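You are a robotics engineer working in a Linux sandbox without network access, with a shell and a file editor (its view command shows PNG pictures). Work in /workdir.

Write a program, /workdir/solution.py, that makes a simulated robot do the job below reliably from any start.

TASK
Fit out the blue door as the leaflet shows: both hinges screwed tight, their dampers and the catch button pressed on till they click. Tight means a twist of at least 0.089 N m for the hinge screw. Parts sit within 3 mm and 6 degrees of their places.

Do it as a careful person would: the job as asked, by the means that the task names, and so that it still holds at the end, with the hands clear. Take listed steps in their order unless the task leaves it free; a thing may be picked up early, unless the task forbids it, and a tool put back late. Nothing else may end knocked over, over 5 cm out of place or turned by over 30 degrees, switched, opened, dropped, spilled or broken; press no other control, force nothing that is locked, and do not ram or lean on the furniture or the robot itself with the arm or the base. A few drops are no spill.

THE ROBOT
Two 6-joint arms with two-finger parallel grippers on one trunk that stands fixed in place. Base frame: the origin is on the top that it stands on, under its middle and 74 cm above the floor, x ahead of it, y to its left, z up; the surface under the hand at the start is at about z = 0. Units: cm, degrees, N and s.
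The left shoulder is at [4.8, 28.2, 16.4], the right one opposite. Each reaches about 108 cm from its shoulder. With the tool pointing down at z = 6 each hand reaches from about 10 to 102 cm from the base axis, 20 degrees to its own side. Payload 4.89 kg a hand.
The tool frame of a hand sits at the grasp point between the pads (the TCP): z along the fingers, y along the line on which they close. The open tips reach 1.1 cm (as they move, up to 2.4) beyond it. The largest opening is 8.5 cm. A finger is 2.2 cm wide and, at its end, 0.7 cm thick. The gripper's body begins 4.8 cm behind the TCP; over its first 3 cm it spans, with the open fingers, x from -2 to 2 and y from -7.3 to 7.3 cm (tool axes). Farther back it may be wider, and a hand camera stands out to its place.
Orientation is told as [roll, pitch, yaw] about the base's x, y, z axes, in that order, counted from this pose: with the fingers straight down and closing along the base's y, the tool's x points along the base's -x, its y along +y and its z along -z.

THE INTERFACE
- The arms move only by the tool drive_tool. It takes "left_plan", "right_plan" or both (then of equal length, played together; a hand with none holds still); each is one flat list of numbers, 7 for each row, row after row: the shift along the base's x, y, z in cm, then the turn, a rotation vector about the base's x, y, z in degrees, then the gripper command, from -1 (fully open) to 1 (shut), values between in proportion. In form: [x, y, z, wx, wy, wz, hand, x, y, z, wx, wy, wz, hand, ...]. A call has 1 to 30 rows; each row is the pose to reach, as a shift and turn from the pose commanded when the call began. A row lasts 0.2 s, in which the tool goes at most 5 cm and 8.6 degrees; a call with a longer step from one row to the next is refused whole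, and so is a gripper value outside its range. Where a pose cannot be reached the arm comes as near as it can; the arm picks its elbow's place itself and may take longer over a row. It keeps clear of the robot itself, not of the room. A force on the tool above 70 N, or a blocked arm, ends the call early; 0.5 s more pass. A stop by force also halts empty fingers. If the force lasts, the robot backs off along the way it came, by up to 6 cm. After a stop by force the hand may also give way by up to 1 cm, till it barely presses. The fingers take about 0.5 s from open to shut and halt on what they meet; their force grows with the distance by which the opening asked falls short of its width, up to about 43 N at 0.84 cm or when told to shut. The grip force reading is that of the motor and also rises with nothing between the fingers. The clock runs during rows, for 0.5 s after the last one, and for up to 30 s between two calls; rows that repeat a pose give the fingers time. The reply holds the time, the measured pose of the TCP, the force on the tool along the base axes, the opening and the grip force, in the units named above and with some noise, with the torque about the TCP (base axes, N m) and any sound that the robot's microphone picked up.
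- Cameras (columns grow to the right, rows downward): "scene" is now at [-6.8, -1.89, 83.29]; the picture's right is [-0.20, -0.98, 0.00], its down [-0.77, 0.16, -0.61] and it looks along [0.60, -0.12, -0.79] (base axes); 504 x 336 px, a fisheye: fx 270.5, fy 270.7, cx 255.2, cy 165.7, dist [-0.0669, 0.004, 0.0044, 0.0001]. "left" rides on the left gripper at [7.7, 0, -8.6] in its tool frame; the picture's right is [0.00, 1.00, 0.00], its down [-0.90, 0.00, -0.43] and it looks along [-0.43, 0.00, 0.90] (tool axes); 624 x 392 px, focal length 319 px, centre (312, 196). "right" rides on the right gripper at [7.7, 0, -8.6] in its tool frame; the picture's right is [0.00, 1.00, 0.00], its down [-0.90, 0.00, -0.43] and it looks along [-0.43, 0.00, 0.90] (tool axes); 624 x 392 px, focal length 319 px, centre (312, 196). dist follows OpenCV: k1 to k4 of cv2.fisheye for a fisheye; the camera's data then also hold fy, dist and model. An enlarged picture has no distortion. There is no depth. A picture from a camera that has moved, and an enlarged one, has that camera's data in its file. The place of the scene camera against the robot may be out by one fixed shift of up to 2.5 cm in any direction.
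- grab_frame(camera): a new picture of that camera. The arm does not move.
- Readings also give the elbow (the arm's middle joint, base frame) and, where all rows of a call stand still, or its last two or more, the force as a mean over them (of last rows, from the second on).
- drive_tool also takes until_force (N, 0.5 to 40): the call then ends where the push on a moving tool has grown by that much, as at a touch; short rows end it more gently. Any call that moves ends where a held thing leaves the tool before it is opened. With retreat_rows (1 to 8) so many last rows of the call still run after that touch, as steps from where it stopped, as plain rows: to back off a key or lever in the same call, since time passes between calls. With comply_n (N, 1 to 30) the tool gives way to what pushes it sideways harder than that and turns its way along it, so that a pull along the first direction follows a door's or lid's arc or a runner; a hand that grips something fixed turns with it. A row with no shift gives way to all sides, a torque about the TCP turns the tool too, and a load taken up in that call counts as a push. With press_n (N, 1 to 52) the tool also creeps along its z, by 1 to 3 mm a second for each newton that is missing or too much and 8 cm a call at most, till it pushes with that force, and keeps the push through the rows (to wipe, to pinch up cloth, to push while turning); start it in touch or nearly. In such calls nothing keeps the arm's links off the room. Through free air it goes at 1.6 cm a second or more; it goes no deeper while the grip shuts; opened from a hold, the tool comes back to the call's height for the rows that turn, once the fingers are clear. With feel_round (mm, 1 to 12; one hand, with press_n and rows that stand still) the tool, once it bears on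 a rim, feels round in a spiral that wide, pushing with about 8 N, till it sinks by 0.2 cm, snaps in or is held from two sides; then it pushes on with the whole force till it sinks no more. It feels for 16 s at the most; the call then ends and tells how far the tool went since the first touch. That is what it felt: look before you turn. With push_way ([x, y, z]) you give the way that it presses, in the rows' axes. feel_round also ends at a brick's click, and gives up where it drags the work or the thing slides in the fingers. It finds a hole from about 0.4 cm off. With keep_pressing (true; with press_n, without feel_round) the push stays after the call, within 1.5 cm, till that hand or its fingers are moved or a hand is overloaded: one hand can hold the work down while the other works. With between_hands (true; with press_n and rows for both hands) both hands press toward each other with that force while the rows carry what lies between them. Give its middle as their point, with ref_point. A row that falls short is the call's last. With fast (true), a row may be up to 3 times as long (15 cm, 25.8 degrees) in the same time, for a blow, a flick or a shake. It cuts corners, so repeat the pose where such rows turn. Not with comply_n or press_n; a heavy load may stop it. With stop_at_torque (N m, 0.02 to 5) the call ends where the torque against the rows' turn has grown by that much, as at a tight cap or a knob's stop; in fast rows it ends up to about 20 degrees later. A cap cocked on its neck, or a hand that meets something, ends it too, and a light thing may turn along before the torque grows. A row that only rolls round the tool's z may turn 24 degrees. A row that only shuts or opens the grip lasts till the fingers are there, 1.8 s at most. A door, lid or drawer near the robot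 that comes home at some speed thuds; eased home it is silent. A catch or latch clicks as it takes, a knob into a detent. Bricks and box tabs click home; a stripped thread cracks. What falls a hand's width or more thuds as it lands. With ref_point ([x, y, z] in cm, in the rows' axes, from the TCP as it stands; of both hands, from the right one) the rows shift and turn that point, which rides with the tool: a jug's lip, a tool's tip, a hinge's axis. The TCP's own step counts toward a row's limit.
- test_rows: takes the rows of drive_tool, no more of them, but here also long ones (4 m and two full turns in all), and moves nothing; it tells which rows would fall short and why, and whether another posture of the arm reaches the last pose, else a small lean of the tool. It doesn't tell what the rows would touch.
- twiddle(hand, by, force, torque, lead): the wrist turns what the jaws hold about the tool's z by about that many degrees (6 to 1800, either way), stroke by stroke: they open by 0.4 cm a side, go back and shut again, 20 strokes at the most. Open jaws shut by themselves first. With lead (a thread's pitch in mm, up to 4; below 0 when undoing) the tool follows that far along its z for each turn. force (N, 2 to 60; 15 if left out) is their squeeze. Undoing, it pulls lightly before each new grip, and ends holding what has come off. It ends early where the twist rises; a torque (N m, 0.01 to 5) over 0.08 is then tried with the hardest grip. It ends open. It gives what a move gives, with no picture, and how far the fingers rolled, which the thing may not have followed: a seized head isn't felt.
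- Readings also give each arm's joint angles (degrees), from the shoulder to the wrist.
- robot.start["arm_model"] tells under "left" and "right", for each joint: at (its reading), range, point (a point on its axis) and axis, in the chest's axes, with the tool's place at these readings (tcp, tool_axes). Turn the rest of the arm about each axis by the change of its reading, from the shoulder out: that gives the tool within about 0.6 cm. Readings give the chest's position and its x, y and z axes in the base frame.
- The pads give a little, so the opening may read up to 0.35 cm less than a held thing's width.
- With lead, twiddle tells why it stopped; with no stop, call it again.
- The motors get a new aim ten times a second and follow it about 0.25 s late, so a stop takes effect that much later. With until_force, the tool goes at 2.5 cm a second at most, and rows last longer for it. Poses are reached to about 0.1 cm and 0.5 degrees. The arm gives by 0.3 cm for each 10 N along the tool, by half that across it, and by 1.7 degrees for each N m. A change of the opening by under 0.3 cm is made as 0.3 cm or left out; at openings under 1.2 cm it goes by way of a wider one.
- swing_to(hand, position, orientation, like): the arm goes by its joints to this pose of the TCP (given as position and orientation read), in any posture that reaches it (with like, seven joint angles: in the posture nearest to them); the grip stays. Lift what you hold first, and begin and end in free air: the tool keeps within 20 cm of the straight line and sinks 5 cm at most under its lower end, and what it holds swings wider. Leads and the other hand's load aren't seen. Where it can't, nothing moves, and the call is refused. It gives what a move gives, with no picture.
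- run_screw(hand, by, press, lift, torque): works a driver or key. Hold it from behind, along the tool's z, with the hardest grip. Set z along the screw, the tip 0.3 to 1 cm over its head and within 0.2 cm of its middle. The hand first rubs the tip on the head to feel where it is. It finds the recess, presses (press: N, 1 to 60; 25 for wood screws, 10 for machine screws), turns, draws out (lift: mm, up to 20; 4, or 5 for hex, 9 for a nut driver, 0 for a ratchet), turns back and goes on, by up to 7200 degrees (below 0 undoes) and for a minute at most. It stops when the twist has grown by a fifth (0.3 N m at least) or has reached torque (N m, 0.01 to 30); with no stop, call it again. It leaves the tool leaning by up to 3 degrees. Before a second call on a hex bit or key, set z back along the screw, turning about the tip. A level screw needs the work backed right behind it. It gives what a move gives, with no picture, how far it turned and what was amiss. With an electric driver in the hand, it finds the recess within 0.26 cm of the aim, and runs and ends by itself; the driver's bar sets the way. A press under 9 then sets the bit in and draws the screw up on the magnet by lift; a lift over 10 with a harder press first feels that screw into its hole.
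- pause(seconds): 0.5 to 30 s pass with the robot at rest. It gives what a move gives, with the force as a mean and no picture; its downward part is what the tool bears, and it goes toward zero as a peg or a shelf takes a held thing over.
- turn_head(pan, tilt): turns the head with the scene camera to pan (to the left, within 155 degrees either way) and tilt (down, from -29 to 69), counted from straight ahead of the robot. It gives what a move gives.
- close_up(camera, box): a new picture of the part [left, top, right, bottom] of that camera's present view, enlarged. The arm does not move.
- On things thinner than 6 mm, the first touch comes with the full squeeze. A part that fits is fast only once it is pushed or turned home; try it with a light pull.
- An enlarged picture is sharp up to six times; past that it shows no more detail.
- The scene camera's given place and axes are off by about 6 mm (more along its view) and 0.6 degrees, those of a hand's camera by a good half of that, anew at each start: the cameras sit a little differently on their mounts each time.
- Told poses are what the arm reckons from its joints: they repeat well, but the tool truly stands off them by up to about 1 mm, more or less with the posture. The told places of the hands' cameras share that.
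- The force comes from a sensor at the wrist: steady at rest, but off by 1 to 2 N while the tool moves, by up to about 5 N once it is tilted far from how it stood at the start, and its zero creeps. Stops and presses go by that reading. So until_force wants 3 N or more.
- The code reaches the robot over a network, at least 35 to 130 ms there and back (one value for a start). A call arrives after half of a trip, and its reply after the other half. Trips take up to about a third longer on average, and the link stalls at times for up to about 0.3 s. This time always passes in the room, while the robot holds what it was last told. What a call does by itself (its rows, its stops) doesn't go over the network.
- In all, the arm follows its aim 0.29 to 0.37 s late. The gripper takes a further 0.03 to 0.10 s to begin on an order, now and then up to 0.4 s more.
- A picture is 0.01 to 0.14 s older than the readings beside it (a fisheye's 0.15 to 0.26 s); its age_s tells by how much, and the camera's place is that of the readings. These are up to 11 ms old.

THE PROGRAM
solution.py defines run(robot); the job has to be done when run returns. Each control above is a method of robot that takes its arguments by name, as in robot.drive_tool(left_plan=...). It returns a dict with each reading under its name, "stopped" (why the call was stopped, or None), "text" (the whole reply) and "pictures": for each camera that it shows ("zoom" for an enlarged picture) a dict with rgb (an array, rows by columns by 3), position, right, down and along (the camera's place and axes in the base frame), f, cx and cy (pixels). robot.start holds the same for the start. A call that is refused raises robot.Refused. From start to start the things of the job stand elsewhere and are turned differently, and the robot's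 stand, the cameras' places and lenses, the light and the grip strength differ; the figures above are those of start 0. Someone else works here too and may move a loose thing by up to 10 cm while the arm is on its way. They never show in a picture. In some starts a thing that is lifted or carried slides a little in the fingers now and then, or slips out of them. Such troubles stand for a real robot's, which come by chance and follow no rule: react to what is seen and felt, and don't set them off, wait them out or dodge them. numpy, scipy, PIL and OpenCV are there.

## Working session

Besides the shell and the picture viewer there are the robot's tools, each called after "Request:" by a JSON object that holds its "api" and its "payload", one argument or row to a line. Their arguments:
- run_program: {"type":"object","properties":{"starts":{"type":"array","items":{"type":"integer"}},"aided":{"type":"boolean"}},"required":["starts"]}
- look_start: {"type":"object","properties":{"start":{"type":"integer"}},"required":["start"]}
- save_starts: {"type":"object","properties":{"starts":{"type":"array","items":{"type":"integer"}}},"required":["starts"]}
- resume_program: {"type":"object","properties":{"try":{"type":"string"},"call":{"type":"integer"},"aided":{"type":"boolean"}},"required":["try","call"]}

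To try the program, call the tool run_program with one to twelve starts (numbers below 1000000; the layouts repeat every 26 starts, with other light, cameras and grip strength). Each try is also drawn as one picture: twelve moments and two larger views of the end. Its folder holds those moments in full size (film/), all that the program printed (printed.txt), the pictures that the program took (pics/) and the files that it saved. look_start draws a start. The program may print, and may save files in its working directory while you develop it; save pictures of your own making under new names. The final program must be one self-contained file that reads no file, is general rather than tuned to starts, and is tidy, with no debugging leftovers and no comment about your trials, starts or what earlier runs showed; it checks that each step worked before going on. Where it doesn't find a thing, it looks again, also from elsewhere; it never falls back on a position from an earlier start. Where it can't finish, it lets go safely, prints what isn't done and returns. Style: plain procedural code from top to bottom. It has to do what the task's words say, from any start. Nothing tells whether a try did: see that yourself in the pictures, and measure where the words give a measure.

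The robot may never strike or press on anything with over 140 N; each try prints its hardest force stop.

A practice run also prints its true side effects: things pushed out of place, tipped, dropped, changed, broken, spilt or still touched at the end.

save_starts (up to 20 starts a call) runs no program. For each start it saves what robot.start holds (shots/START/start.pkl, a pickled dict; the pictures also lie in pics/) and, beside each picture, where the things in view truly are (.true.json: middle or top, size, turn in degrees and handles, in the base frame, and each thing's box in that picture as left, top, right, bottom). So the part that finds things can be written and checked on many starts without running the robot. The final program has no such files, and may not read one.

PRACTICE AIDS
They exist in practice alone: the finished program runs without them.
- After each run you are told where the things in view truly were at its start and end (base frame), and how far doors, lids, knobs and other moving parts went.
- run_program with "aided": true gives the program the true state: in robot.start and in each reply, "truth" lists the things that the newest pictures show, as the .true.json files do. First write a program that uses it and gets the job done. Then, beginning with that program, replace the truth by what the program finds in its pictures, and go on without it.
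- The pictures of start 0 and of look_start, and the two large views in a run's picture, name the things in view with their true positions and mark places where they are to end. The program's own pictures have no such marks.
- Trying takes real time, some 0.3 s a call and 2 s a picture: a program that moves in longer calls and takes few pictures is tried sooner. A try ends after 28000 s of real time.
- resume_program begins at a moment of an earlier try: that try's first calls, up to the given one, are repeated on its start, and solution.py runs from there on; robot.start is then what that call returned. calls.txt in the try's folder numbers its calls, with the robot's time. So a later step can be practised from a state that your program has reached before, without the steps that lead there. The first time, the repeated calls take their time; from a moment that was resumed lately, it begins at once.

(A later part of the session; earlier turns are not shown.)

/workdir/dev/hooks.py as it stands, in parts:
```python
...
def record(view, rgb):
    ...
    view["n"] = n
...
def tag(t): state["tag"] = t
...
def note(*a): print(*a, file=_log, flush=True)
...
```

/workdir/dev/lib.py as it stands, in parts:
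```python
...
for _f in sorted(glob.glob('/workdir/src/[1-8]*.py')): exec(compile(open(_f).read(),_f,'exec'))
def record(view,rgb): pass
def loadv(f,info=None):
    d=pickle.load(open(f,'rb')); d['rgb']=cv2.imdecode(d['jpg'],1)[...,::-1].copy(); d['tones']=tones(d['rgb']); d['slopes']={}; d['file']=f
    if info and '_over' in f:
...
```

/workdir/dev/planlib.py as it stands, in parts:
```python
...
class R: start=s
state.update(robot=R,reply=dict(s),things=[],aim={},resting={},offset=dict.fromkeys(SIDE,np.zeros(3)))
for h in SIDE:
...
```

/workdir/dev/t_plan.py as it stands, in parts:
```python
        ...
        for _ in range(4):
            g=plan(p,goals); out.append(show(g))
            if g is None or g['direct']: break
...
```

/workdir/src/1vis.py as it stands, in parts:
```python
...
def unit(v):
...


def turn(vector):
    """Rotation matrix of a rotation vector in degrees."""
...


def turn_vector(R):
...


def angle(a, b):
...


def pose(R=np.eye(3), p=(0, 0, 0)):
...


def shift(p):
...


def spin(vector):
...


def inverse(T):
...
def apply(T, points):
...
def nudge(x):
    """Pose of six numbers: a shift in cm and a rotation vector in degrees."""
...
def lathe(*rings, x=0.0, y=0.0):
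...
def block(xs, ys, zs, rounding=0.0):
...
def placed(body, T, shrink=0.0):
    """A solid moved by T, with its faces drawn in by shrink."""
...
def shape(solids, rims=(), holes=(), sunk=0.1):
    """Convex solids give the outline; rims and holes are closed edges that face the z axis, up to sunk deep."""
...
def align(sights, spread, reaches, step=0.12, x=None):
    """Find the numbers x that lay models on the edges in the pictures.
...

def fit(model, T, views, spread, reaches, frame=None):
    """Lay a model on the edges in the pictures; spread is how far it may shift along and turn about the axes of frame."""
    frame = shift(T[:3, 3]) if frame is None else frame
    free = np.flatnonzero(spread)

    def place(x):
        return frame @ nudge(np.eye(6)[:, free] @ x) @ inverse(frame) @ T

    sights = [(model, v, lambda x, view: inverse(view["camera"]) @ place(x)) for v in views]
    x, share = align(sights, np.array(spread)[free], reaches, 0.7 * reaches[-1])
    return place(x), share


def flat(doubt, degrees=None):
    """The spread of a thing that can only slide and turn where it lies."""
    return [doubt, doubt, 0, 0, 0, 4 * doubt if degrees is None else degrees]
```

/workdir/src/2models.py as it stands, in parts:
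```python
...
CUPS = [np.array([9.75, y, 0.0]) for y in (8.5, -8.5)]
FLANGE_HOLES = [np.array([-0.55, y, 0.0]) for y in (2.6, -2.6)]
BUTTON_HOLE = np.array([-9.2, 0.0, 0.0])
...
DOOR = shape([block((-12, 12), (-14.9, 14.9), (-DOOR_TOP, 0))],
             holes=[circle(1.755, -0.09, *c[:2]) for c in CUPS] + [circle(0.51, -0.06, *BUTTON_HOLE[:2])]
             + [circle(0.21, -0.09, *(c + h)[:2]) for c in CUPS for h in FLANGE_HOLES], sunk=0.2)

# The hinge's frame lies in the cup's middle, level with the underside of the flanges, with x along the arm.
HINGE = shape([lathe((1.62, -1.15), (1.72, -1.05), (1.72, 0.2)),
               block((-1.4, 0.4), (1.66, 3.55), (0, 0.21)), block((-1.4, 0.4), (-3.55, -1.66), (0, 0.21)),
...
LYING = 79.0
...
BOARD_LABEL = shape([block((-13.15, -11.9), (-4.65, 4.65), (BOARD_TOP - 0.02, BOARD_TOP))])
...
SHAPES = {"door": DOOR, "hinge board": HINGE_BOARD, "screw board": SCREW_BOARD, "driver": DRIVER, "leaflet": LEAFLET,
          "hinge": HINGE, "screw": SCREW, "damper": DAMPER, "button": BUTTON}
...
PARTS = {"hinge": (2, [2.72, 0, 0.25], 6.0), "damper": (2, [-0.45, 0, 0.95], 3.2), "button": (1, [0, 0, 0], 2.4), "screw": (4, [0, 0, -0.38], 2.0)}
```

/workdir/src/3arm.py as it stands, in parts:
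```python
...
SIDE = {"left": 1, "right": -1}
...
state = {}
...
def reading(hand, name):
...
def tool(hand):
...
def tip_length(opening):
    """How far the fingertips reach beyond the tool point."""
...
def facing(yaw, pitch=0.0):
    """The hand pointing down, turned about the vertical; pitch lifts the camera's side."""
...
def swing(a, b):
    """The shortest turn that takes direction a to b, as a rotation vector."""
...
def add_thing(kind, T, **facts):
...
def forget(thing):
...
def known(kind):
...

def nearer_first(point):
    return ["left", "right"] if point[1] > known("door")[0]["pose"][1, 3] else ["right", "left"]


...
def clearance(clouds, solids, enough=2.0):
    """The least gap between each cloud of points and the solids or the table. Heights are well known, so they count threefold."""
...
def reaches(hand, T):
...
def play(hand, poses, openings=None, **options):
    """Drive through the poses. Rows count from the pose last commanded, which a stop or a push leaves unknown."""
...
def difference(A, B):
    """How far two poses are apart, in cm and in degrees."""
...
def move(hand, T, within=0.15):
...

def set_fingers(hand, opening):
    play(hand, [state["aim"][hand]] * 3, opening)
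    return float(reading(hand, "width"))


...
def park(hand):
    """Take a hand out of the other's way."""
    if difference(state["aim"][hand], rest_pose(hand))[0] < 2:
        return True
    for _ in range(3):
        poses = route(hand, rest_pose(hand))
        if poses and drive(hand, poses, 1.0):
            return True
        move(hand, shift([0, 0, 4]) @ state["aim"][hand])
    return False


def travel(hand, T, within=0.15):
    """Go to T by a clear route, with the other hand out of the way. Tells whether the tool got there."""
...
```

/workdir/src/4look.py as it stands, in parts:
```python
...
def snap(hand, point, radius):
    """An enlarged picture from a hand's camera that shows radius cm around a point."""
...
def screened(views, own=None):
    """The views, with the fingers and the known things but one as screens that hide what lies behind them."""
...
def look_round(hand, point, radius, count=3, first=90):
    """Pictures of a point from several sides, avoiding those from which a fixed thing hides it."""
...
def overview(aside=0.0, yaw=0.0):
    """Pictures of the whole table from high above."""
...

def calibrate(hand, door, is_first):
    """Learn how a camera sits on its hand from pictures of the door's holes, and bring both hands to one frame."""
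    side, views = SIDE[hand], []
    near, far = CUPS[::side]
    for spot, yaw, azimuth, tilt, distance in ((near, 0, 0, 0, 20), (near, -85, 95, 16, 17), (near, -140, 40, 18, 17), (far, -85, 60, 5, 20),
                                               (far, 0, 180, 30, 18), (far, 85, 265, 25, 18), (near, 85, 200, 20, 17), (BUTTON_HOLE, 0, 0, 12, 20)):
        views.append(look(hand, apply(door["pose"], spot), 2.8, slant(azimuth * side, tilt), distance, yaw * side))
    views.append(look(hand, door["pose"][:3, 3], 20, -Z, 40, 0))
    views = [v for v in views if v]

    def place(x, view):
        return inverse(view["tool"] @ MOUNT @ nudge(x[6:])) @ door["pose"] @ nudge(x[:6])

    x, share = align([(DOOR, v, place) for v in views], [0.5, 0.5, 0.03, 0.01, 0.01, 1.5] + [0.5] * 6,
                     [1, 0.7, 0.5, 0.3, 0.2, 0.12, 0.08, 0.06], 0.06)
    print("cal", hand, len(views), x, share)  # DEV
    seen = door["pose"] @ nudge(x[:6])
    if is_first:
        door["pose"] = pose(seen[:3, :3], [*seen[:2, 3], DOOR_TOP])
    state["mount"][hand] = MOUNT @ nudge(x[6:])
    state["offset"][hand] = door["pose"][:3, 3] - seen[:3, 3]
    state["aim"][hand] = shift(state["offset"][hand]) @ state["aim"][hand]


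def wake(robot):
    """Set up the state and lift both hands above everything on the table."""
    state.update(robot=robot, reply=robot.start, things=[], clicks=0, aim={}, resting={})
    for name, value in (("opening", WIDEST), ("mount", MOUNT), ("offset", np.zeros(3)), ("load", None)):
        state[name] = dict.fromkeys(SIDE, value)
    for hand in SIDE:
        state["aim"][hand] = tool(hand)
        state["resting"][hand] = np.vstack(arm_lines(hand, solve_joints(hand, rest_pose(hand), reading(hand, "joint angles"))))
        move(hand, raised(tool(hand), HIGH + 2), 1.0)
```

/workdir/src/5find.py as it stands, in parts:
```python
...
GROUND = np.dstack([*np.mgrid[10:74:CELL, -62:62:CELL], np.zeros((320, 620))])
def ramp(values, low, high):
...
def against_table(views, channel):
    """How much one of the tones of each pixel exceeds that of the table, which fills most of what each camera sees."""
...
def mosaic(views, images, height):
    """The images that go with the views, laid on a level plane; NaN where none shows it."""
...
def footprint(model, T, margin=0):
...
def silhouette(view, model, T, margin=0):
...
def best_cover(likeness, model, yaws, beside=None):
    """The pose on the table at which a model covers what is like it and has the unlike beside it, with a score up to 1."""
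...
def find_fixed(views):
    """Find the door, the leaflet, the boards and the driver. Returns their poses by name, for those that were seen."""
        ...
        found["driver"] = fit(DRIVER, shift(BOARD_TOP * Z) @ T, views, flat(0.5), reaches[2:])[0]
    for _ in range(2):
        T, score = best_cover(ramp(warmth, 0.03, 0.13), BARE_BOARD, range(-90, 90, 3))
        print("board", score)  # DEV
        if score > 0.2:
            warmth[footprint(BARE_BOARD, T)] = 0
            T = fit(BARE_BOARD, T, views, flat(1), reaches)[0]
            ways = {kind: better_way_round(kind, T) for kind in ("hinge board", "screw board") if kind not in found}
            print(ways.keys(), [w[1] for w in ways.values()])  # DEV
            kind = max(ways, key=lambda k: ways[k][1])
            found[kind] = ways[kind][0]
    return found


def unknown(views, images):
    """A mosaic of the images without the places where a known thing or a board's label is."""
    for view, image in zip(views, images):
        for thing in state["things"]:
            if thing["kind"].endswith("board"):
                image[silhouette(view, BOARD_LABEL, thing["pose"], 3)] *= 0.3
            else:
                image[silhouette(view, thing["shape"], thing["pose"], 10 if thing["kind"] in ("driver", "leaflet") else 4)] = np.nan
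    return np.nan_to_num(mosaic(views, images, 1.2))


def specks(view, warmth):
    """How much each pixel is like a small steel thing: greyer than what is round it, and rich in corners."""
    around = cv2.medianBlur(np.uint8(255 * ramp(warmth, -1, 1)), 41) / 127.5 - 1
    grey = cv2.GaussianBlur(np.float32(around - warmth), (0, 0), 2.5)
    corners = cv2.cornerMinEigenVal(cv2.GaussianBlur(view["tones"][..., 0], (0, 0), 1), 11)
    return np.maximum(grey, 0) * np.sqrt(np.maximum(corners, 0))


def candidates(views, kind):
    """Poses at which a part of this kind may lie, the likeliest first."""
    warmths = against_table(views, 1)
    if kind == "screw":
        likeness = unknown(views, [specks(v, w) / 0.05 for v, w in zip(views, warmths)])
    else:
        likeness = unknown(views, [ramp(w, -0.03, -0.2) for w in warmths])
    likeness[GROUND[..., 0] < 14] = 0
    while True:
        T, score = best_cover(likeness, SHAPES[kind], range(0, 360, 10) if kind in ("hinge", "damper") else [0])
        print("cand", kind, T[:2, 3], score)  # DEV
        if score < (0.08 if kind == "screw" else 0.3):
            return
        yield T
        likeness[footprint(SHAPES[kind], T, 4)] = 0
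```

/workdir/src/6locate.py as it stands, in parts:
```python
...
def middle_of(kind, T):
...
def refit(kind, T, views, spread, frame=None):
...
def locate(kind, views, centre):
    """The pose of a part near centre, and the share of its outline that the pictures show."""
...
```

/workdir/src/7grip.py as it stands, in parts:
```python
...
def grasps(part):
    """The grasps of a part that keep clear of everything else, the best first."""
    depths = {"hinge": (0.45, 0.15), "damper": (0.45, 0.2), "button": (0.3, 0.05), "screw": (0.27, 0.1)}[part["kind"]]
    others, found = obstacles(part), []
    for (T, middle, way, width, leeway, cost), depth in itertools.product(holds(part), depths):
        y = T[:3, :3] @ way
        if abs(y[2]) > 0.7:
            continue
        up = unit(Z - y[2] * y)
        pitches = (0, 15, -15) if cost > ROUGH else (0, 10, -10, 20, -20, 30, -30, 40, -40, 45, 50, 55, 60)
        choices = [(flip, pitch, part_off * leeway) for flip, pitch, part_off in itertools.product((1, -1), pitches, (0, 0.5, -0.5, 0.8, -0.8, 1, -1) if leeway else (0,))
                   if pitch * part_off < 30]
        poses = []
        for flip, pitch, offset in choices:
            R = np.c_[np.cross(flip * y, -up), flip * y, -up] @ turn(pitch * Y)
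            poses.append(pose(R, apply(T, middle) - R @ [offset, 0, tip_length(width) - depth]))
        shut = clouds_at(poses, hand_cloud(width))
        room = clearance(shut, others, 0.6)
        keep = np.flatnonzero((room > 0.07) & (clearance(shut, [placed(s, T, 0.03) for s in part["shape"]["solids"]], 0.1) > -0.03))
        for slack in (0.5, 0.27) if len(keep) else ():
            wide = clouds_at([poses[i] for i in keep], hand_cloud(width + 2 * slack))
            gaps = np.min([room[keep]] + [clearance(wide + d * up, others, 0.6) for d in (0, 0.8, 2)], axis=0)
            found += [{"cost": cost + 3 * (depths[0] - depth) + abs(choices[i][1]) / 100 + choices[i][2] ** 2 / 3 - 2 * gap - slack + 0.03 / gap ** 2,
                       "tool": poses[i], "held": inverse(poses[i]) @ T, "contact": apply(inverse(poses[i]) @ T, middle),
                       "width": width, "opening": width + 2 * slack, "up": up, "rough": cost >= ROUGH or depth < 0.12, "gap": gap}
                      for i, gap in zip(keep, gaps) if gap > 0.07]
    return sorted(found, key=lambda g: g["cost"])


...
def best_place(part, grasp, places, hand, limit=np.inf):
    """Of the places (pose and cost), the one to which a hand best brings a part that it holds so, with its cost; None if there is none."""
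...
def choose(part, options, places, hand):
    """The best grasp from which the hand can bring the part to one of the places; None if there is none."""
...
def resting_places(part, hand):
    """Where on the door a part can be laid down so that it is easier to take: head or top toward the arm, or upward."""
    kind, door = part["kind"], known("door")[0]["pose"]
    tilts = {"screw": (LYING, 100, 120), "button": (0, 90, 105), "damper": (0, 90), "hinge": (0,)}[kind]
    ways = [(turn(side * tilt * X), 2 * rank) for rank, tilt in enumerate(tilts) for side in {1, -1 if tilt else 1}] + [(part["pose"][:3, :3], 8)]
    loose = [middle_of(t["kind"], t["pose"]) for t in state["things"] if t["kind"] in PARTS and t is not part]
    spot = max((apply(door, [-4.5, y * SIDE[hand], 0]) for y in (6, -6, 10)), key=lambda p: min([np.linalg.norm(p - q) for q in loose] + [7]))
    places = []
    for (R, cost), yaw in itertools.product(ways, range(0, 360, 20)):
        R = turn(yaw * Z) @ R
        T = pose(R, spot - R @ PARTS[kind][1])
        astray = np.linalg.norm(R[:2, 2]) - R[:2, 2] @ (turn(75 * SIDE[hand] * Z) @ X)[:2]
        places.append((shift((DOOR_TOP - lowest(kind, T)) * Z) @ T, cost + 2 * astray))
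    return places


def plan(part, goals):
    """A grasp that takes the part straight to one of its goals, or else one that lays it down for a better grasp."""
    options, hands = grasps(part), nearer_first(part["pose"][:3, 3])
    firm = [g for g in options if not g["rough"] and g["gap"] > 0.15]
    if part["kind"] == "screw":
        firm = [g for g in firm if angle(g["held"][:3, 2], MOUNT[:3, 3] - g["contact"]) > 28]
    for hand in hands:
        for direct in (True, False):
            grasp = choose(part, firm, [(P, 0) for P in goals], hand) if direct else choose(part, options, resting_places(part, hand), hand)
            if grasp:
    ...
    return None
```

```bash
cd /workdir; python3 - <<'E'
s=open('src/1vis.py').read()
old=s[s.index('def fit(model'):s.index('def flat(')]
new='''def fit_together(pieces, spread, reaches, frame):
    """The common motion that lays pieces (model, pose, views) on the edges in their pictures, and the share that then lies on an edge.

    spread is how far they may shift along and turn about the axes of frame.
    """
    free = np.flatnonzero(spread)

    def motion(x):
        return frame @ nudge(np.eye(6)[:, free] @ x) @ inverse(frame)

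    sights = [(model, v, lambda x, view, T=T: inverse(view["camera"]) @ motion(x) @ T) for model, T, views in pieces for v in views]
    x, share = align(sights, np.array(spread)[free], reaches, 0.7 * reaches[-1])
    return motion(x), share


def fit(model, T, views, spread, reaches, frame=None):
    motion, share = fit_together([(model, T, views)], spread, reaches, shift(T[:3, 3]) if frame is None else frame)
    return motion @ T, share


'''
s=s.replace(old,new); open('src/1vis.py','w').write(s)

s=open('src/2models.py').read()
s=s.replace('''
# The hinge's frame''','''DOOR_FACE = shape([block((-11.6, 11.6), (-14.5, 14.5), (-0.02, 0))])
DOOR_MARKS = shape([block((-0.8, 0.8), (-6.2, 6.2), (-0.02, 0))] + [lathe((r, -0.02), (r, 0), x=p[0], y=p[1]) for r, p in
                   [(1.85, c) for c in CUPS] + [(0.6, BUTTON_HOLE)] + [(0.3, c + h) for c in CUPS for h in FLANGE_HOLES]])

# The hinge's frame''')
open('src/2models.py','w').write(s)

s=open('src/5find.py').read()
old=s[s.index('def unknown('):]
new='''def specks(view, warmth):
    """How much each pixel is like a small steel thing: greyer than what is round it, and rich in corners."""
    around = cv2.medianBlur(np.uint8(255 * ramp(warmth, -1, 1)), 41) / 127.5 - 1
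    grey = cv2.GaussianBlur(np.float32(around - warmth), (0, 0), 2.5)
    corners = cv2.cornerMinEigenVal(cv2.GaussianBlur(view["tones"][..., 0], (0, 0), 1), 11)
    return np.maximum(grey, 0) * np.sqrt(np.maximum(corners, 0)) / 0.05


def strangeness(view, warmth, kind):
    """How much each pixel is like a part of this kind that isn't known yet."""
    image = specks(view, warmth) if kind == "screw" else ramp(warmth, -0.03, -0.2)
    image[silhouette(view, DOOR, door()["pose"], 4)] = np.nan
    face = silhouette(view, DOOR_FACE, door()["pose"]) & ~silhouette(view, DOOR_MARKS, door()["pose"], 4)
    if face.sum() > 3000:
        image[face] = ramp(warmth[face] - np.median(warmth[face]), 0.07, 0.17)
    for thing in state["things"]:
        if thing["kind"].endswith("board"):
            image[silhouette(view, BOARD_LABEL, thing["pose"], 3)] *= 0.3
        elif thing is not door():
            image[silhouette(view, thing["shape"], thing["pose"], 4 if thing["kind"] in PARTS else 10)] = np.nan
    return image


def candidates(views, kind):
    """Points near which the middle of a part of this kind may lie, the likeliest first."""
    likeness = np.nan_to_num(mosaic(views, [strangeness(v, w, kind) for v, w in zip(views, against_table(views, 1))], 1.4))
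    likeness[GROUND[..., 0] < 14] = 0
    while True:
        T, score = best_cover(likeness, SHAPES[kind], range(0, 360, 10) if kind in ("hinge", "damper") else [0])
        note("cand", kind, T[:2, 3], score)  # DEV
        if score < (0.08 if kind == "screw" else 0.3):
            return
        centre = middle_of(kind, T)
        on_door = (np.abs(apply(inverse(door()["pose"]), centre)[:2]) < [12, 14.9]).all()
        yield np.array([*centre[:2], 2.5 if on_door else 1.2])
        likeness[footprint(SHAPES[kind], T, 4)] = 0
'''
s=s.replace(old,new).replace('print("','note("').replace('print(ways','note(ways'); open('src/5find.py','w').write(s)

s=open('src/3arm.py').read()
s=s.replace('''def nearer_first(point):
    return ["left", "right"] if point[1] > known("door")[0]["pose"][1, 3] else ["right", "left"]
''','''def door():
    return known("door")[0]


def nearer_first(point):
    return ["left", "right"] if point[1] > door()["pose"][1, 3] else ["right", "left"]
''')
s=s.replace('''def set_fingers(hand, opening):''','''def lower(hand, T, force):
    """Go slowly to T, stopping at a touch. Returns how far short of T the tool is."""
    start = state["aim"][hand][:3, 3]
    steps = np.linspace(start, T[:3, 3], min(27, int(np.linalg.norm(T[:3, 3] - start) / 0.12) + 1) + 1)[1:]
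    play(hand, [pose(T[:3, :3], p) for p in steps] + [T, T], until_force=force)
    return difference(tool(hand), T)[0]


def rise(hand, height):
    return move(hand, shift(height * Z) @ state["aim"][hand])


def roll(hand, degrees, step, sink=0.0, **options):
    """Turn the hand about its own axis, so many degrees a row, as it sinks. Tells whether it was stopped."""
    start, n = state["aim"][hand], int(abs(degrees) / step) + 1
    return bool(play(hand, [shift(-sink * s * Z) @ start @ spin(-degrees * s * Z) for s in np.arange(1, n + 1) / n], **options)["stopped"])


def set_fingers(hand, opening):''')
s=s.replace('move(hand, shift([0, 0, 4]) @ state["aim"][hand])','rise(hand, 4)')
open('src/3arm.py','w').write(s)

s=open('src/4look.py').read()
s=s.replace('def calibrate(hand, door, is_first):','def calibrate(hand, is_first):').replace('door["pose"]','door()["pose"]').replace('print("cal"','note("cal"')
s=s.replace('things=[], clicks=0,','things=[], failed=[], clicks=0, surveys=0,')
open('src/4look.py','w').write(s)

s=open('src/7grip.py').read()
s=s.replace('''    kind, door = part["kind"], known("door")[0]["pose"]
    tilts = {"screw": (LYING, 100, 120), "button": (0, 90, 105), "damper": (0, 90), "hinge": (0,)}[kind]
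    ways = [(turn(side * tilt * X), 2 * rank) for rank, tilt in enumerate(tilts) for side in {1, -1 if tilt else 1}] + [(part["pose"][:3, :3], 8)]
''','''    kind = part["kind"]
    tilts = {"screw": {LYING: 0, 100: 2, 120: 4}, "button": {0: 0, 90: 2, 105: 4}, "damper": {0: 0, 90: 2, -90: 2}, "hinge": {17: 0}}[kind]
    ways = [(turn(tilt * (Y if kind == "hinge" else X)), cost) for tilt, cost in tilts.items()] + [(part["pose"][:3, :3], 8)]
''').replace('apply(door, [-4.5','apply(door()["pose"], [-4.5')
s=s.replace('''    return sorted(found, key=lambda g: g["cost"])
''','''    for grasp in found:
        grasp["cost"] += sum(np.linalg.norm((grasp["tool"] - T) * [5, 5, 5, 1]) < 3 for T in state["failed"])
    return sorted(found, key=lambda g: g["cost"])
''')
open('src/7grip.py','w').write(s)
E
cat > src/8job.py <<'E'

# ---------------------------------------------------------------- keeping track of things

SEEN = 0.25


def loose(kind=None):
    return [t for t in state["things"] if t["kind"] in PARTS and kind in (None, t["kind"]) and "seat" not in t]


def fitted():
    return [t for t in state["things"] if "seat" in t]


def set_pose(thing, T):
    """Note where a thing is; what is fitted to the door goes with it."""
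    thing["pose"] = T
    for part in fitted():
        part["pose"] = door()["pose"] @ part["seat"]


def track(thing, views, point):
    """Follow the door or a board, which slide easily, in pictures of a point. Tells whether the pictures show it."""
    pieces = [(t["shape"], t["pose"], screened(views, t)) for t in [thing] + (fitted() if thing is door() else [])]
    motion, share = fit_together(pieces, flat(0.3, 1.0 if thing is door() else 0.2), [0.6, 0.4, 0.25, 0.15, 0.1, 0.07], shift(point))
    note("track", thing["kind"], apply(motion, point) - point, turn_vector(motion[:3, :3])[2].round(2), "share", share)  # DEV
    if share > SEEN:
        set_pose(thing, motion @ thing["pose"])
    return share > SEEN


def note_fixed(views):
    for kind, T in find_fixed(views).items():
        set_pose((known(kind) or [add_thing(kind, T)])[0], T)


def look_over_table():
    """Find the fixed things in an overview, which is taken from elsewhere each time. Returns its pictures."""
    tag("over")  # DEV
    views = overview(*((0, 0), (4, 60), (-3, -60))[state["surveys"] % 3])
    state["surveys"] += 1
    note_fixed(views)
    return views


def inspect(part):
    """Look closely at the place where a part should be, and note how it lies. Tells whether it is there."""
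    kind, radius = part["kind"], PARTS[part["kind"]][2]
    tag("see_" + kind)  # DEV
    for attempt in range(2):
        centre, views = middle_of(kind, part["pose"]), []
        for hand in nearer_first(centre):
            views += look_round(hand, centre, radius, first=90 + 60 * attempt) if len(views) < 2 else []
        if len(views) < 2:
            return False
        part["pose"], share = locate(kind, views, centre)
        note("located", kind, middle_of(kind, part["pose"]), "from", centre, "tilt", angle(part["pose"][:3, 2], Z).round(), "share", share)  # DEV
        if share > SEEN + 0.05 and np.linalg.norm((middle_of(kind, part["pose"]) - centre)[:2]) < radius / 2:
            break
        if share < SEEN - 0.08:
            return False
    middle = middle_of(kind, part["pose"])
    if share < SEEN or any(np.linalg.norm(middle_of(kind, t["pose"]) - middle) < radius / 5 for t in known(kind) if t is not part):
        return False
    for thing in known("door") + known("hinge board") + known("screw board"):
        if kind == "screw" and abs(clearance(middle[None, None] * [1, 1, 0] + 0.8 * Z, [placed(thing["shape"]["solids"][0], thing["pose"])])[0] - 0.8) < 1.1:
            track(thing, views, middle)
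    return True


def find_parts(views):
    """Find all parts that aren't fitted yet afresh."""
    for part in loose():
        forget(part)
    for kind, (count, middle, _) in PARTS.items():
        places = itertools.islice(candidates(views, kind), count + 3)
        while len(known(kind)) < count and (centre := next(places, None)) is not None:
            part = add_thing(kind, shift(centre - middle))
            if not inspect(part):
                forget(part)


def next_part(kind):
    """The loose part of this kind that is easiest to take, freshly looked at; None if none is found."""
    for attempt in range(4):
        if attempt:
            find_parts(look_over_table())
        if loose(kind):
            part = min(loose(kind), key=lambda p: (not p.get("laid"), min([g["cost"] for g in grasps(p)] + [99]) + 3 * p.get("setbacks", 0)))
            if inspect(part):
                return part
            forget(part)
    return None

# ---------------------------------------------------------------- handling

def holding(hand):
    """Whether the part is still between the fingers; one that is gone has to be sought again."""
    if reading(hand, "width") < 0.25:
        state["load"][hand] = None
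    return state["load"][hand] is not None


def take(part, grasp):
    """Pick a part up. Tells whether it is in the hand."""
    hand, kind, lift = grasp["hand"], part["kind"], shift(2.5 * grasp["up"])
    tag("take_" + kind)  # DEV
    set_fingers(hand, grasp["opening"])
    if not travel(hand, lift @ grasp["tool"]):
        return False
    view = snap(hand, middle_of(kind, part["pose"]), PARTS[kind][2])
    T, share = refit(kind, part["pose"], screened([view], part), flat(0.15, 2))
    note("hover", (T - part["pose"])[:3, 3], difference(T, part["pose"])[1], "share", share)  # DEV
    if share < SEEN - 0.05 or difference(T, part["pose"])[0] > 0.4:
        return False
    G = T @ inverse(part["pose"]) @ grasp["tool"]
    if move(hand, shift(-0.7 * grasp["up"]) @ lift @ G, 0.06) and lower(hand, G, 5) < 0.15:
        part["held"] = inverse(tool(hand)) @ G @ grasp["held"]
        part["held"][1, 3] = grasp["held"][1, 3]
        width = set_fingers(hand, 0)
        if width > 0.25 and (grasp["rough"] or abs(width - grasp["width"]) < 0.25):
            forget(part)
            state["load"][hand] = part
            move(hand, lift @ G)
            return holding(hand)
        set_fingers(hand, grasp["opening"])
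    move(hand, lift @ G)
    return False


def look_at_load(hand, grasp):
    """Measure how the part sits between the pads, where it can slide and swing. Tells whether the picture shows it."""
    part = state["load"][hand]
    kind, T, frame = part["kind"], tool(hand) @ part["held"], tool(hand) @ shift(grasp["contact"])
    views = screened([snap(hand, middle_of(kind, T), PARTS[kind][2])], part)
    best, share = refit(kind, T, views, [0.05, 0.03, 0.05, 1, 2.5, 1], frame)
    d = inverse(frame) @ best @ inverse(T) @ frame  # DEV
    note("load", kind, d[:3, 3], turn_vector(d[:3, :3]), "share", share)  # DEV
    for x, z, degrees in itertools.product((-0.35, 0, 0.35), (-0.3, 0, 0.3), (-22, 0, 22)):
        start = frame @ nudge([x, 0, z, 0, degrees, 0]) @ inverse(frame) @ T
        other, other_share = refit(kind, start, views, [0.2, 0.03, 0.2, 2, 12, 2], frame)
        if other_share > share + 0.08:
            best, share = other, other_share - 0.07
            d = inverse(frame) @ best @ inverse(T) @ frame  # DEV
            note("load slid", kind, d[:3, 3], turn_vector(d[:3, :3]), "share", other_share)  # DEV
    if share > SEEN - 0.05:
        part["held"] = inverse(tool(hand)) @ best
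    return share > SEEN - 0.05


def let_go(hand):
    """Open a little and leave the part where it is."""
    part, state["load"][hand] = state["load"][hand], None
    part["pose"] = tool(hand) @ part["held"]
    state["things"].append(part)
    set_fingers(hand, max(reading(hand, "width") + 0.7, 1.4))
    rise(hand, 3)


def lay_down(hand, grasp):
    """Set the part in the hand down on the door, by touch."""
    part = state["load"][hand]
    tag("lay_" + part["kind"])  # DEV
    for _ in range(3):
        end = best_place(part, {**grasp, "held": part["held"]}, resting_places(part, hand), hand)
        if end and travel(hand, shift(1.6 * Z) @ end[0] @ inverse(part["held"])):
            break
        if not holding(hand):
            return
        rise(hand, 3)
    while holding(hand) and state["aim"][hand][2, 3] > 0 and lower(hand, shift(-2.5 * Z) @ state["aim"][hand], 4) < 0.2:
        pass
    if holding(hand):
        part["laid"] = True
        let_go(hand)

# ---------------------------------------------------------------- fitting

# How far above its seat a part comes to rest when it is set in, and how far above that its lower end is clear.
ENTRY = {"hinge": (0.0, 1.5), "screw": (1.05, 0.5), "damper": (0.15, 1.1), "button": (0.2, 1.1)}
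TIGHT = 0.089
LEAD = 0.18


def entries(kind, seat):
    """The poses in which a part can be set on its seat, with their costs."""
    return [(door()["pose"] @ seat @ shift(ENTRY[kind][0] * Z) @ spin(a * Z), 0) for a in (range(0, 360, 20) if kind in ("screw", "button") else [0])]


def set_in(hand, grasp, seat):
    """Bring the part in the hand to its seat, set it in and let go. Tells whether it went in."""
    part = state["load"][hand]
    kind = part["kind"]
    tag("set_" + kind)  # DEV
    for attempt in range(3):
        end = best_place(part, {**grasp, "held": part["held"]}, entries(kind, seat), hand)
        if end is None:
            return False
        entry, E = inverse(door()["pose"]) @ end[0], end[0] @ inverse(part["held"])
        if not travel(hand, shift(3.5 * Z - 3.5 * unit(E[:3, 0] * [1, 1, 0])) @ E):
            if not holding(hand):
                return False
            continue
        spot = apply(door()["pose"], seat[:3, 3])
        if not track(door(), [snap(hand, spot, 5.5)], spot):
            look_over_table()
            continue
        if not holding(hand) or not look_at_load(hand, grasp):
            return False
        E = door()["pose"] @ entry @ inverse(part["held"])
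        if move(hand, shift(3 * Z) @ E) and move(hand, shift(ENTRY[kind][1] * Z) @ E, 0.05):
            lower(hand, shift(-0.4 * Z) @ E, 6)
            note("entry", (inverse(door()["pose"] @ entry) @ tool(hand) @ part["held"])[:3, 3])  # DEV
            if holding(hand) and tool(hand)[2, 3] - E[2, 3] < (0.1 if kind == "screw" else 0.2):
                let_go(hand)
                return True
        rise(hand, 3)
        if not holding(hand):
            return False
    return False


def measure(hand, part, seat, heights):
    """Look at a part on its seat, at about one of these heights above it. Returns its pose against the seat; None if it isn't there."""
    kind = part["kind"]
    tag("check_" + kind)  # DEV
    spot = middle_of(kind, part["pose"])
    views = look_round(hand, spot, max(4.0, 1.2 * PARTS[kind][2]), 3, 60)
    track(door(), views, spot)
    S = door()["pose"] @ seat
    T, share = max((refit(kind, S @ shift(z * Z), screened(views, part), [0.1, 0.1, 0.15, 2, 2, 2]) for z in heights), key=lambda f: f[1])
    off = inverse(S) @ T
    note("measured", kind, off[:3, 3], turn_vector(off[:3, :3]), "share", share)  # DEV
    if share < SEEN or np.linalg.norm(off[:2, 3]) > 0.25 or angle(off[:3, 2], Z) > 5:
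        return None
    part["pose"] = T
    return off


def upright(hand, point, yaw):
    """The tool pointing down with its fingertips at a point of the door, turned so far from closing along the hinges' arms."""
    return door()["pose"] @ pose(facing(yaw - 90 * SIDE[hand]), point + tip_length(0.9) * Z)


def run_down(hand, seat, height):
    """Spin a screw in between the fingertips, in long strokes, till its head is just short of the flange."""
    tag("run")  # DEV
    set_fingers(hand, 1.4)
    if not travel(hand, upright(hand, seat[:3, 3] + (height + 1.2) * Z, 0)):
        return
    strokes = int((height - 0.1) / LEAD * 360 / 240) + 1
    sink = (height - 0.1) / strokes
    stroke = 360 * sink / LEAD
    roll(hand, reading(hand, "joint angles")[6] + stroke / 2, 20)
    if lower(hand, shift(-1.1 * Z) @ state["aim"][hand], 5) < 0.15:
        for _ in range(strokes):
            if not 0.7 < set_fingers(hand, 0) < 1.05 or roll(hand, -stroke, 20, np.clip(height - 0.17, 0, sink)):
                break
            height -= sink
            set_fingers(hand, 1.4)
            roll(hand, stroke, 20)
    set_fingers(hand, 1.4)
    rise(hand, 3)


def tighten(hand, seat):
    """Turn a screw in short strokes, clear of the hinge's knuckle, till it stands the twist. Tells whether it does."""
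    tag("tighten")  # DEV
    set_fingers(hand, 1.4)
    if not travel(hand, upright(hand, seat[:3, 3] + 1.2 * Z, 0), 0.08):
        return False
    lower(hand, upright(hand, seat[:3, 3] - 0.4 * Z, 0), 4)
    flange = tool(hand)[2, 3] - upright(hand, seat[:3, 3], 0)[2, 3]
    note("flange", flange)  # DEV
    start, firm = upright(hand, seat[:3, 3] + (flange + 0.1) * Z, 35), 0
    if abs(flange) < 0.2 and rise(hand, 0.1):
        for _ in range(16):
            if not move(hand, start, 0.08) or not 0.7 < set_fingers(hand, 0) < 1.05:
                break
            if firm == 2:
                roll(hand, -50, 2.5)
                firm += 1
                break
            stopped = roll(hand, -70, 4, stop_at_torque=TIGHT + 0.005)
            firm = firm + 1 if stopped and (firm == 0 or difference(tool(hand), start)[1] < 25) else int(stopped)
            set_fingers(hand, 1.4)
    set_fingers(hand, 1.4)
    rise(hand, 3)
    return firm == 3


def screw_home(hand, screw, seat):
    """Screw a screw that stands in its hole down and tight. Tells whether it is."""
    for _ in range(5):
        off = measure(hand, screw, seat, np.arange(0, 1.2, 0.15))
        if off is None:
            return False
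        if off[2, 3] > 0.25:
            run_down(hand, seat, off[2, 3])
        elif tighten(hand, seat):
            return True
    return False


def press_home(hand, part, seat, clicks):
    """Press a part with the shut fingertips till it clicks. Tells whether it has clicked and sits on its seat."""
    if measure(hand, part, seat, [0, ENTRY[part["kind"]][0]]) is None:
        return False
    tag("press")  # DEV
    # A damper overhangs the door, so it is pressed on its inner half, where the door doesn't tip.
    top = apply(seat, [-0.6, 0, 1.9] if part["kind"] == "damper" else [0, 0, 0.96])
    set_fingers(hand, 0)
    if state["clicks"] == clicks and travel(hand, upright(hand, top + 1.2 * Z, 0), 0.08):
        lower(hand, upright(hand, top - 0.3 * Z, 0), 5)
        for force in (22, 30, 38, 45, 52):
            if state["clicks"] == clicks:
                play(hand, [state["aim"][hand]] * 10, press_n=force)
        rise(hand, 3)
    off = measure(hand, part, seat, [0, ENTRY[part["kind"]][0]])
    return state["clicks"] > clicks and off is not None and off[2, 3] < 0.15


def make_fast(hand, part, seat, clicks):
    """Finish the work on a part that was set in. Tells whether it is as it should be."""
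    if part["kind"] == "screw":
        return screw_home(hand, part, seat)
    if part["kind"] == "hinge":
        off = measure(hand, part, seat, [0])
        return off is not None and off[2, 3] < 0.15 and difference(off, np.eye(4))[1] < 2
    return press_home(hand, part, seat, clicks)


def install(kind, seat):
    """Fetch a part of this kind and fit it on a seat, which is given in the door's frame. Tells whether that worked."""
    for _ in range(10):
        part = next_part(kind)
        if part is None:
            return False
        grasp = plan(part, entries(kind, seat))
        note("PLAN", kind, grasp and {k: np.round(v, 2) if k != "hand" else v for k, v in grasp.items() if k not in ("tool", "held", "place")}, grasp and angle(grasp["tool"][:3, 2], -Z))  # DEV
        if grasp is None or not take(part, grasp):
            note("SETBACK take")  # DEV
            part["setbacks"], part["laid"] = part.get("setbacks", 0) + 1, False
            state["failed"] += [grasp["tool"]] if grasp else []
            continue
        hand, clicks = grasp["hand"], state["clicks"]
        if grasp["direct"] and set_in(hand, grasp, seat):
            if make_fast(hand, part, seat, clicks):
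                part["seat"] = inverse(door()["pose"]) @ part["pose"] if kind == "hinge" else seat
                set_pose(door(), door()["pose"])
                return True
            note("SETBACK fast")  # DEV
        elif holding(hand):
            note("SETBACK set_in" if grasp["direct"] else "")  # DEV
            lay_down(hand, grasp)
    return False


def prepare():
    """Find the door, learn the cameras' places from it, and find the parts. Tells whether the door was found."""
    for _ in range(3):
        views = look_over_table()
        if known("door"):
            tag("cal")  # DEV
            calibrate("right", True)
            calibrate("left", False)
            for view in views:
                view["tool"] = shift(state["offset"][view["hand"]]) @ view["tool"]
                view["camera"] = view["tool"] @ state["mount"][view["hand"]]
            note_fixed(views)
            find_parts(views)
            return True
    return False


def run(robot):
    steps = ([("hinge", cup) for cup in CUPS] + [("screw", cup + hole + 0.21 * Z) for cup in CUPS for hole in FLANGE_HOLES]
             + [("damper", cup + [4.5, 0, 0.88]) for cup in CUPS] + [("button", BUTTON_HOLE)])
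    wake(robot)
    if prepare():
        while steps and install(steps[0][0], shift(steps[0][1])):
            print(steps[0][0], "done", state["reply"]["clock"])  # DEV
            steps.pop(0)
    for hand in SIDE:
        park(hand)
    print("Not done: " + ", ".join(kind for kind, _ in steps) if steps else "The door is fitted out.")
E
python3 - <<'E'
s=open('/workdir/src/7grip.py').read()
s=s.replace('choose(part, firm, [(P, 0) for P in goals], hand)','choose(part, firm, goals, hand)')
open('/workdir/src/7grip.py','w').write(s)
for f in ('t_plan.py',):
    s=open('/workdir/dev/'+f).read(); s=s.replace('g=plan(p,goals)','g=plan(p,[(P,0) for P in goals])'); open('/workdir/dev/'+f,'w').write(s)
s=open('/workdir/dev/lib.py').read(); s=s.replace('def record(view,rgb): pass','def record(view,rgb): pass\ndef note(*a): pass\ndef tag(t): pass'); open('/workdir/dev/lib.py','w').write(s)
s=open('/workdir/dev/planlib.py').read(); s=s.replace('things=[],','things=[],failed=[],'); open('/workdir/dev/planlib.py','w').write(s)
E
cat > dev/build.sh <<'E'
#!/bin/bash
cd /workdir; cat src/[1-8]*.py dev/hooks.py "$@" > solution.py; python3 -m py_compile solution.py && echo built
E
chmod +x dev/build.sh; dev/build.sh; python3 -m pyflakes solution.py 2>&1 | head
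```

```text
built
python3.13: No module named pyflakes
```

Request:
{"api": "run_program", "payload": {
  "starts": [1]
}}

```text
start 1: the program crashed; ended at 216 s after 201 calls; force stops 0; side effects: none; picture: runs/040_start1/film.png
truly, at the start (base frame, cm): top-box door middle [36.5, -6.8, 0.9], turned -90.0 degrees; concealed hinge middle [21.4, 30.2, 1.7], turned 41.0 degrees; concealed hinge middle [28.0, 17.0, 1.9], turned 78.0 degrees; hinge screw middle [43.7, -24.2, 1.2], turned 156.0 degrees; hinge screw middle [45.0, -32.8, 1.8], turned -90.0 degrees; hinge screw middle [52.8, -19.7, 0.3], turned -6.0 degrees; hinge screw middle [42.7, -40.3, 1.2], turned -105.0 degrees; soft-close damper middle [40.8, 24.3, 1.9], turned -73.0 degrees; soft-close damper middle [39.5, 16.9, 1.9], turned 111.0 degrees; catch button middle [42.2, -30.4, 1.9], turned -177.0 degrees; screw parts board middle [36.0, -34.5, 1.0], turned -90.0 degrees; stubby screwdriver middle [30.0, -36.0, 2.6], turned -90.0 degrees; hinge leaflet middle [62.7, 30.4, 13.3], turned -89.0 degrees; hinge parts board middle [33.9, 25.4, 1.1], turned -93.0 degrees
truly, at the end (base frame, cm): top-box door middle [36.5, -6.8, 0.9], turned -90.0 degrees; concealed hinge middle [21.4, 30.2, 1.7], turned 41.0 degrees; concealed hinge middle [28.0, 17.0, 1.9], turned 78.0 degrees; hinge screw middle [43.7, -24.2, 1.2], turned 156.0 degrees; hinge screw middle [45.0, -32.8, 1.8], turned -90.0 degrees; hinge screw middle [52.8, -19.7, 0.3], turned -6.0 degrees; hinge screw middle [42.7, -40.3, 1.2], turned -105.0 degrees; soft-close damper middle [39.5, 16.9, 1.9], turned 111.0 degrees; catch button middle [42.2, -30.4, 1.9], turned -177.0 degrees; hinge parts board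 middle [33.9, 25.4, 1.1], turned -93.0 degrees; hinge leaflet middle [62.7, 30.4, 13.3], turned -89.0 degrees; stubby screwdriver middle [30.0, -36.0, 2.6], turned -90.0 degrees; screw parts board middle [36.0, -34.5, 1.0], turned -90.0 degrees
Traceback (most recent call last):
  File "solution.py", line 1450, in run
    while steps and install(steps[0][0], shift(steps[0][1])):
                    ~~~~~~~^^^^^^^^^^^^^^^^^^^^^^^^^^^^^^^^^
  File "solution.py", line 1409, in install
    note("PLAN", kind, grasp and {k: np.round(v, 2) if k != "hand" else v for k, v in grasp.items() if k not in ("tool", "held", "place")}, grasp and angle(grasp["tool"][:3, 2], -Z))  # DEV
                                     ~~~~~~~~^^^^^^
numpy._core._exceptions._UFuncOutputCastingError: Cannot cast ufunc 'multiply' output from dtype('float64') to dtype('bool') with casting rule 'same_kind'
```

```bash
cd /workdir; sed -i 's/np.round(v, 2) if k != "hand" else v for/np.round(v, 2).tolist() if k not in ("hand", "rough", "direct") else v for/' src/8job.py; dev/build.sh; grep -vE "^[0-9]+ " runs/040_start1/log.txt | cut -c1-200
```

```text
built
door 0.8754119
leaflet 0.9153484
driver 0.7925321
board 0.832518
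dict_keys(['hinge board', 'screw board']) [np.float64(0.21906136401793158), np.float64(0.678282968377309)]
board 0.70340335
dict_keys(['hinge board']) [np.float64(0.6852884275893364)]
cal right 9 [ 0.252  0.485 -0.001 -0.008 -0.003  0.194  0.197  0.181  0.015 -0.11   0.444 -0.225] 0.5257046130894512
cal left 9 [ 0.015  0.006  0.067 -0.003 -0.007 -0.056 -0.115  0.144 -0.14   0.212 -0.016  0.221] 0.4748633734322886
door 0.947355
leaflet 0.91462666
driver 0.8085787
board 0.84197557
dict_keys(['hinge board', 'screw board']) [np.float64(0.22592412672948695), np.float64(0.7446704135881371)]
board 0.70326394
dict_keys(['hinge board']) [np.float64(0.6883071374349091)]
cand hinge [30.6 16.8] 0.8033899
located hinge [27.931 16.99   1.912] from [27.921 17.272  1.2  ] tilt 18.0 share 0.609065031960723
cand hinge [23.  28.4] 0.53034514
located hinge [21.437 30.226  1.638] from [21.252 30.484  1.2  ] tilt 27.0 share 0.6592854876709365
cand damper [39. 17.] 0.86342204
located damper [39.484 16.936  1.863] from [39.423 17.154  1.2  ] tilt 1.0 share 0.8043046439638284
cand damper [41.2 24.6] 0.8356433
located damper [40.771 24.322  1.864] from [40.777 24.446  1.2  ] tilt 1.0 share 0.7706578899527656
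cand button [ 42.2 -30.4] 0.7236606
located button [ 42.181 -30.396   1.919] from [ 42.2 -30.4   1.2] tilt 0.0 share 0.7405008410177651
cand screw [ 42.4 -40. ] 0.7225291
located screw [ 42.646 -40.269   1.257] from [ 42.4 -40.    1.2] tilt 79.0 share 0.47817085651696367
track screw board [ 0.009 -0.004  0.   ] 0.08 share 0.5216183603895367
cand screw [ 44.  -23.8] 0.5982809
located screw [ 43.734 -24.158   1.257] from [ 44.  -23.8   1.2] tilt 79.0 share 0.5198246152741094
track screw board [ 0.    -0.097  0.   ] 0.02 share 0.6753318450262672
cand screw [ 45.  -32.8] 0.42418814
located screw [ 45.024 -32.761   1.786] from [ 45.  -32.8   1.2] tilt 4.0 share 0.4943854851326727
track screw board [0.031 0.    0.   ] -0.1 share 0.7606063557289524
cand screw [37.6 -1.8] 0.3082825
located screw [37.038 -2.551  1.876] from [37.6 -1.8  2.5] tilt 172.0 share 0.25268079074529315
located screw [37.044 -2.819  2.137] from [37.038 -2.551  1.876] tilt 154.0 share 0.2575022970175023
located hinge [21.418 30.228  1.595] from [21.437 30.226  1.638] tilt 27.0 share 0.68582077998092
```

Request:
{"api": "run_program", "payload": {
  "starts": [1]
}}

```text
start 1: the program ran to its end; ended at 1244 s after 1022 calls; force stops 0; side effects: none; picture: runs/041_start1/film.png
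truly, at the start (base frame, cm): top-box door middle [36.5, -6.8, 0.9], turned -90.0 degrees; concealed hinge middle [21.4, 30.2, 1.7], turned 41.0 degrees; concealed hinge middle [28.0, 17.0, 1.9], turned 78.0 degrees; hinge screw middle [43.7, -24.2, 1.2], turned 156.0 degrees; hinge screw middle [45.0, -32.8, 1.8], turned -90.0 degrees; hinge screw middle [52.8, -19.7, 0.3], turned -6.0 degrees; hinge screw middle [42.7, -40.3, 1.2], turned -105.0 degrees; soft-close damper middle [40.8, 24.3, 1.9], turned -73.0 degrees; soft-close damper middle [39.5, 16.9, 1.9], turned 111.0 degrees; catch button middle [42.2, -30.4, 1.9], turned -177.0 degrees; screw parts board middle [36.0, -34.5, 1.0], turned -90.0 degrees; stubby screwdriver middle [30.0, -36.0, 2.6], turned -90.0 degrees; hinge leaflet middle [62.7, 30.4, 13.3], turned -89.0 degrees; hinge parts board middle [33.9, 25.4, 1.1], turned -93.0 degrees
truly, at the end (base frame, cm): top-box door middle [35.5, 5.7, 2.7], turned -67.0 degrees; concealed hinge middle [43.8, 18.4, 4.8], turned -65.0 degrees; concealed hinge middle [50.4, 2.6, 2.8], turned -69.0 degrees; hinge screw middle [31.4, -14.1, 0.3], turned 127.0 degrees; hinge screw middle [52.8, -19.7, 0.3], turned -6.0 degrees; hinge screw middle [42.2, -41.3, 1.2], turned -109.0 degrees; catch button middle [42.0, -31.4, 1.9], turned -179.0 degrees; stubby screwdriver middle [29.6, -36.5, 2.6], turned -92.0 degrees; screw parts board middle [35.6, -35.3, 1.0], turned -92.0 degrees; hinge leaflet middle [62.7, 30.4, 13.3], turned -89.0 degrees
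hinge done 333.4
hinge done 401.4
Not done: screw, screw, screw, screw, damper, damper, button
```

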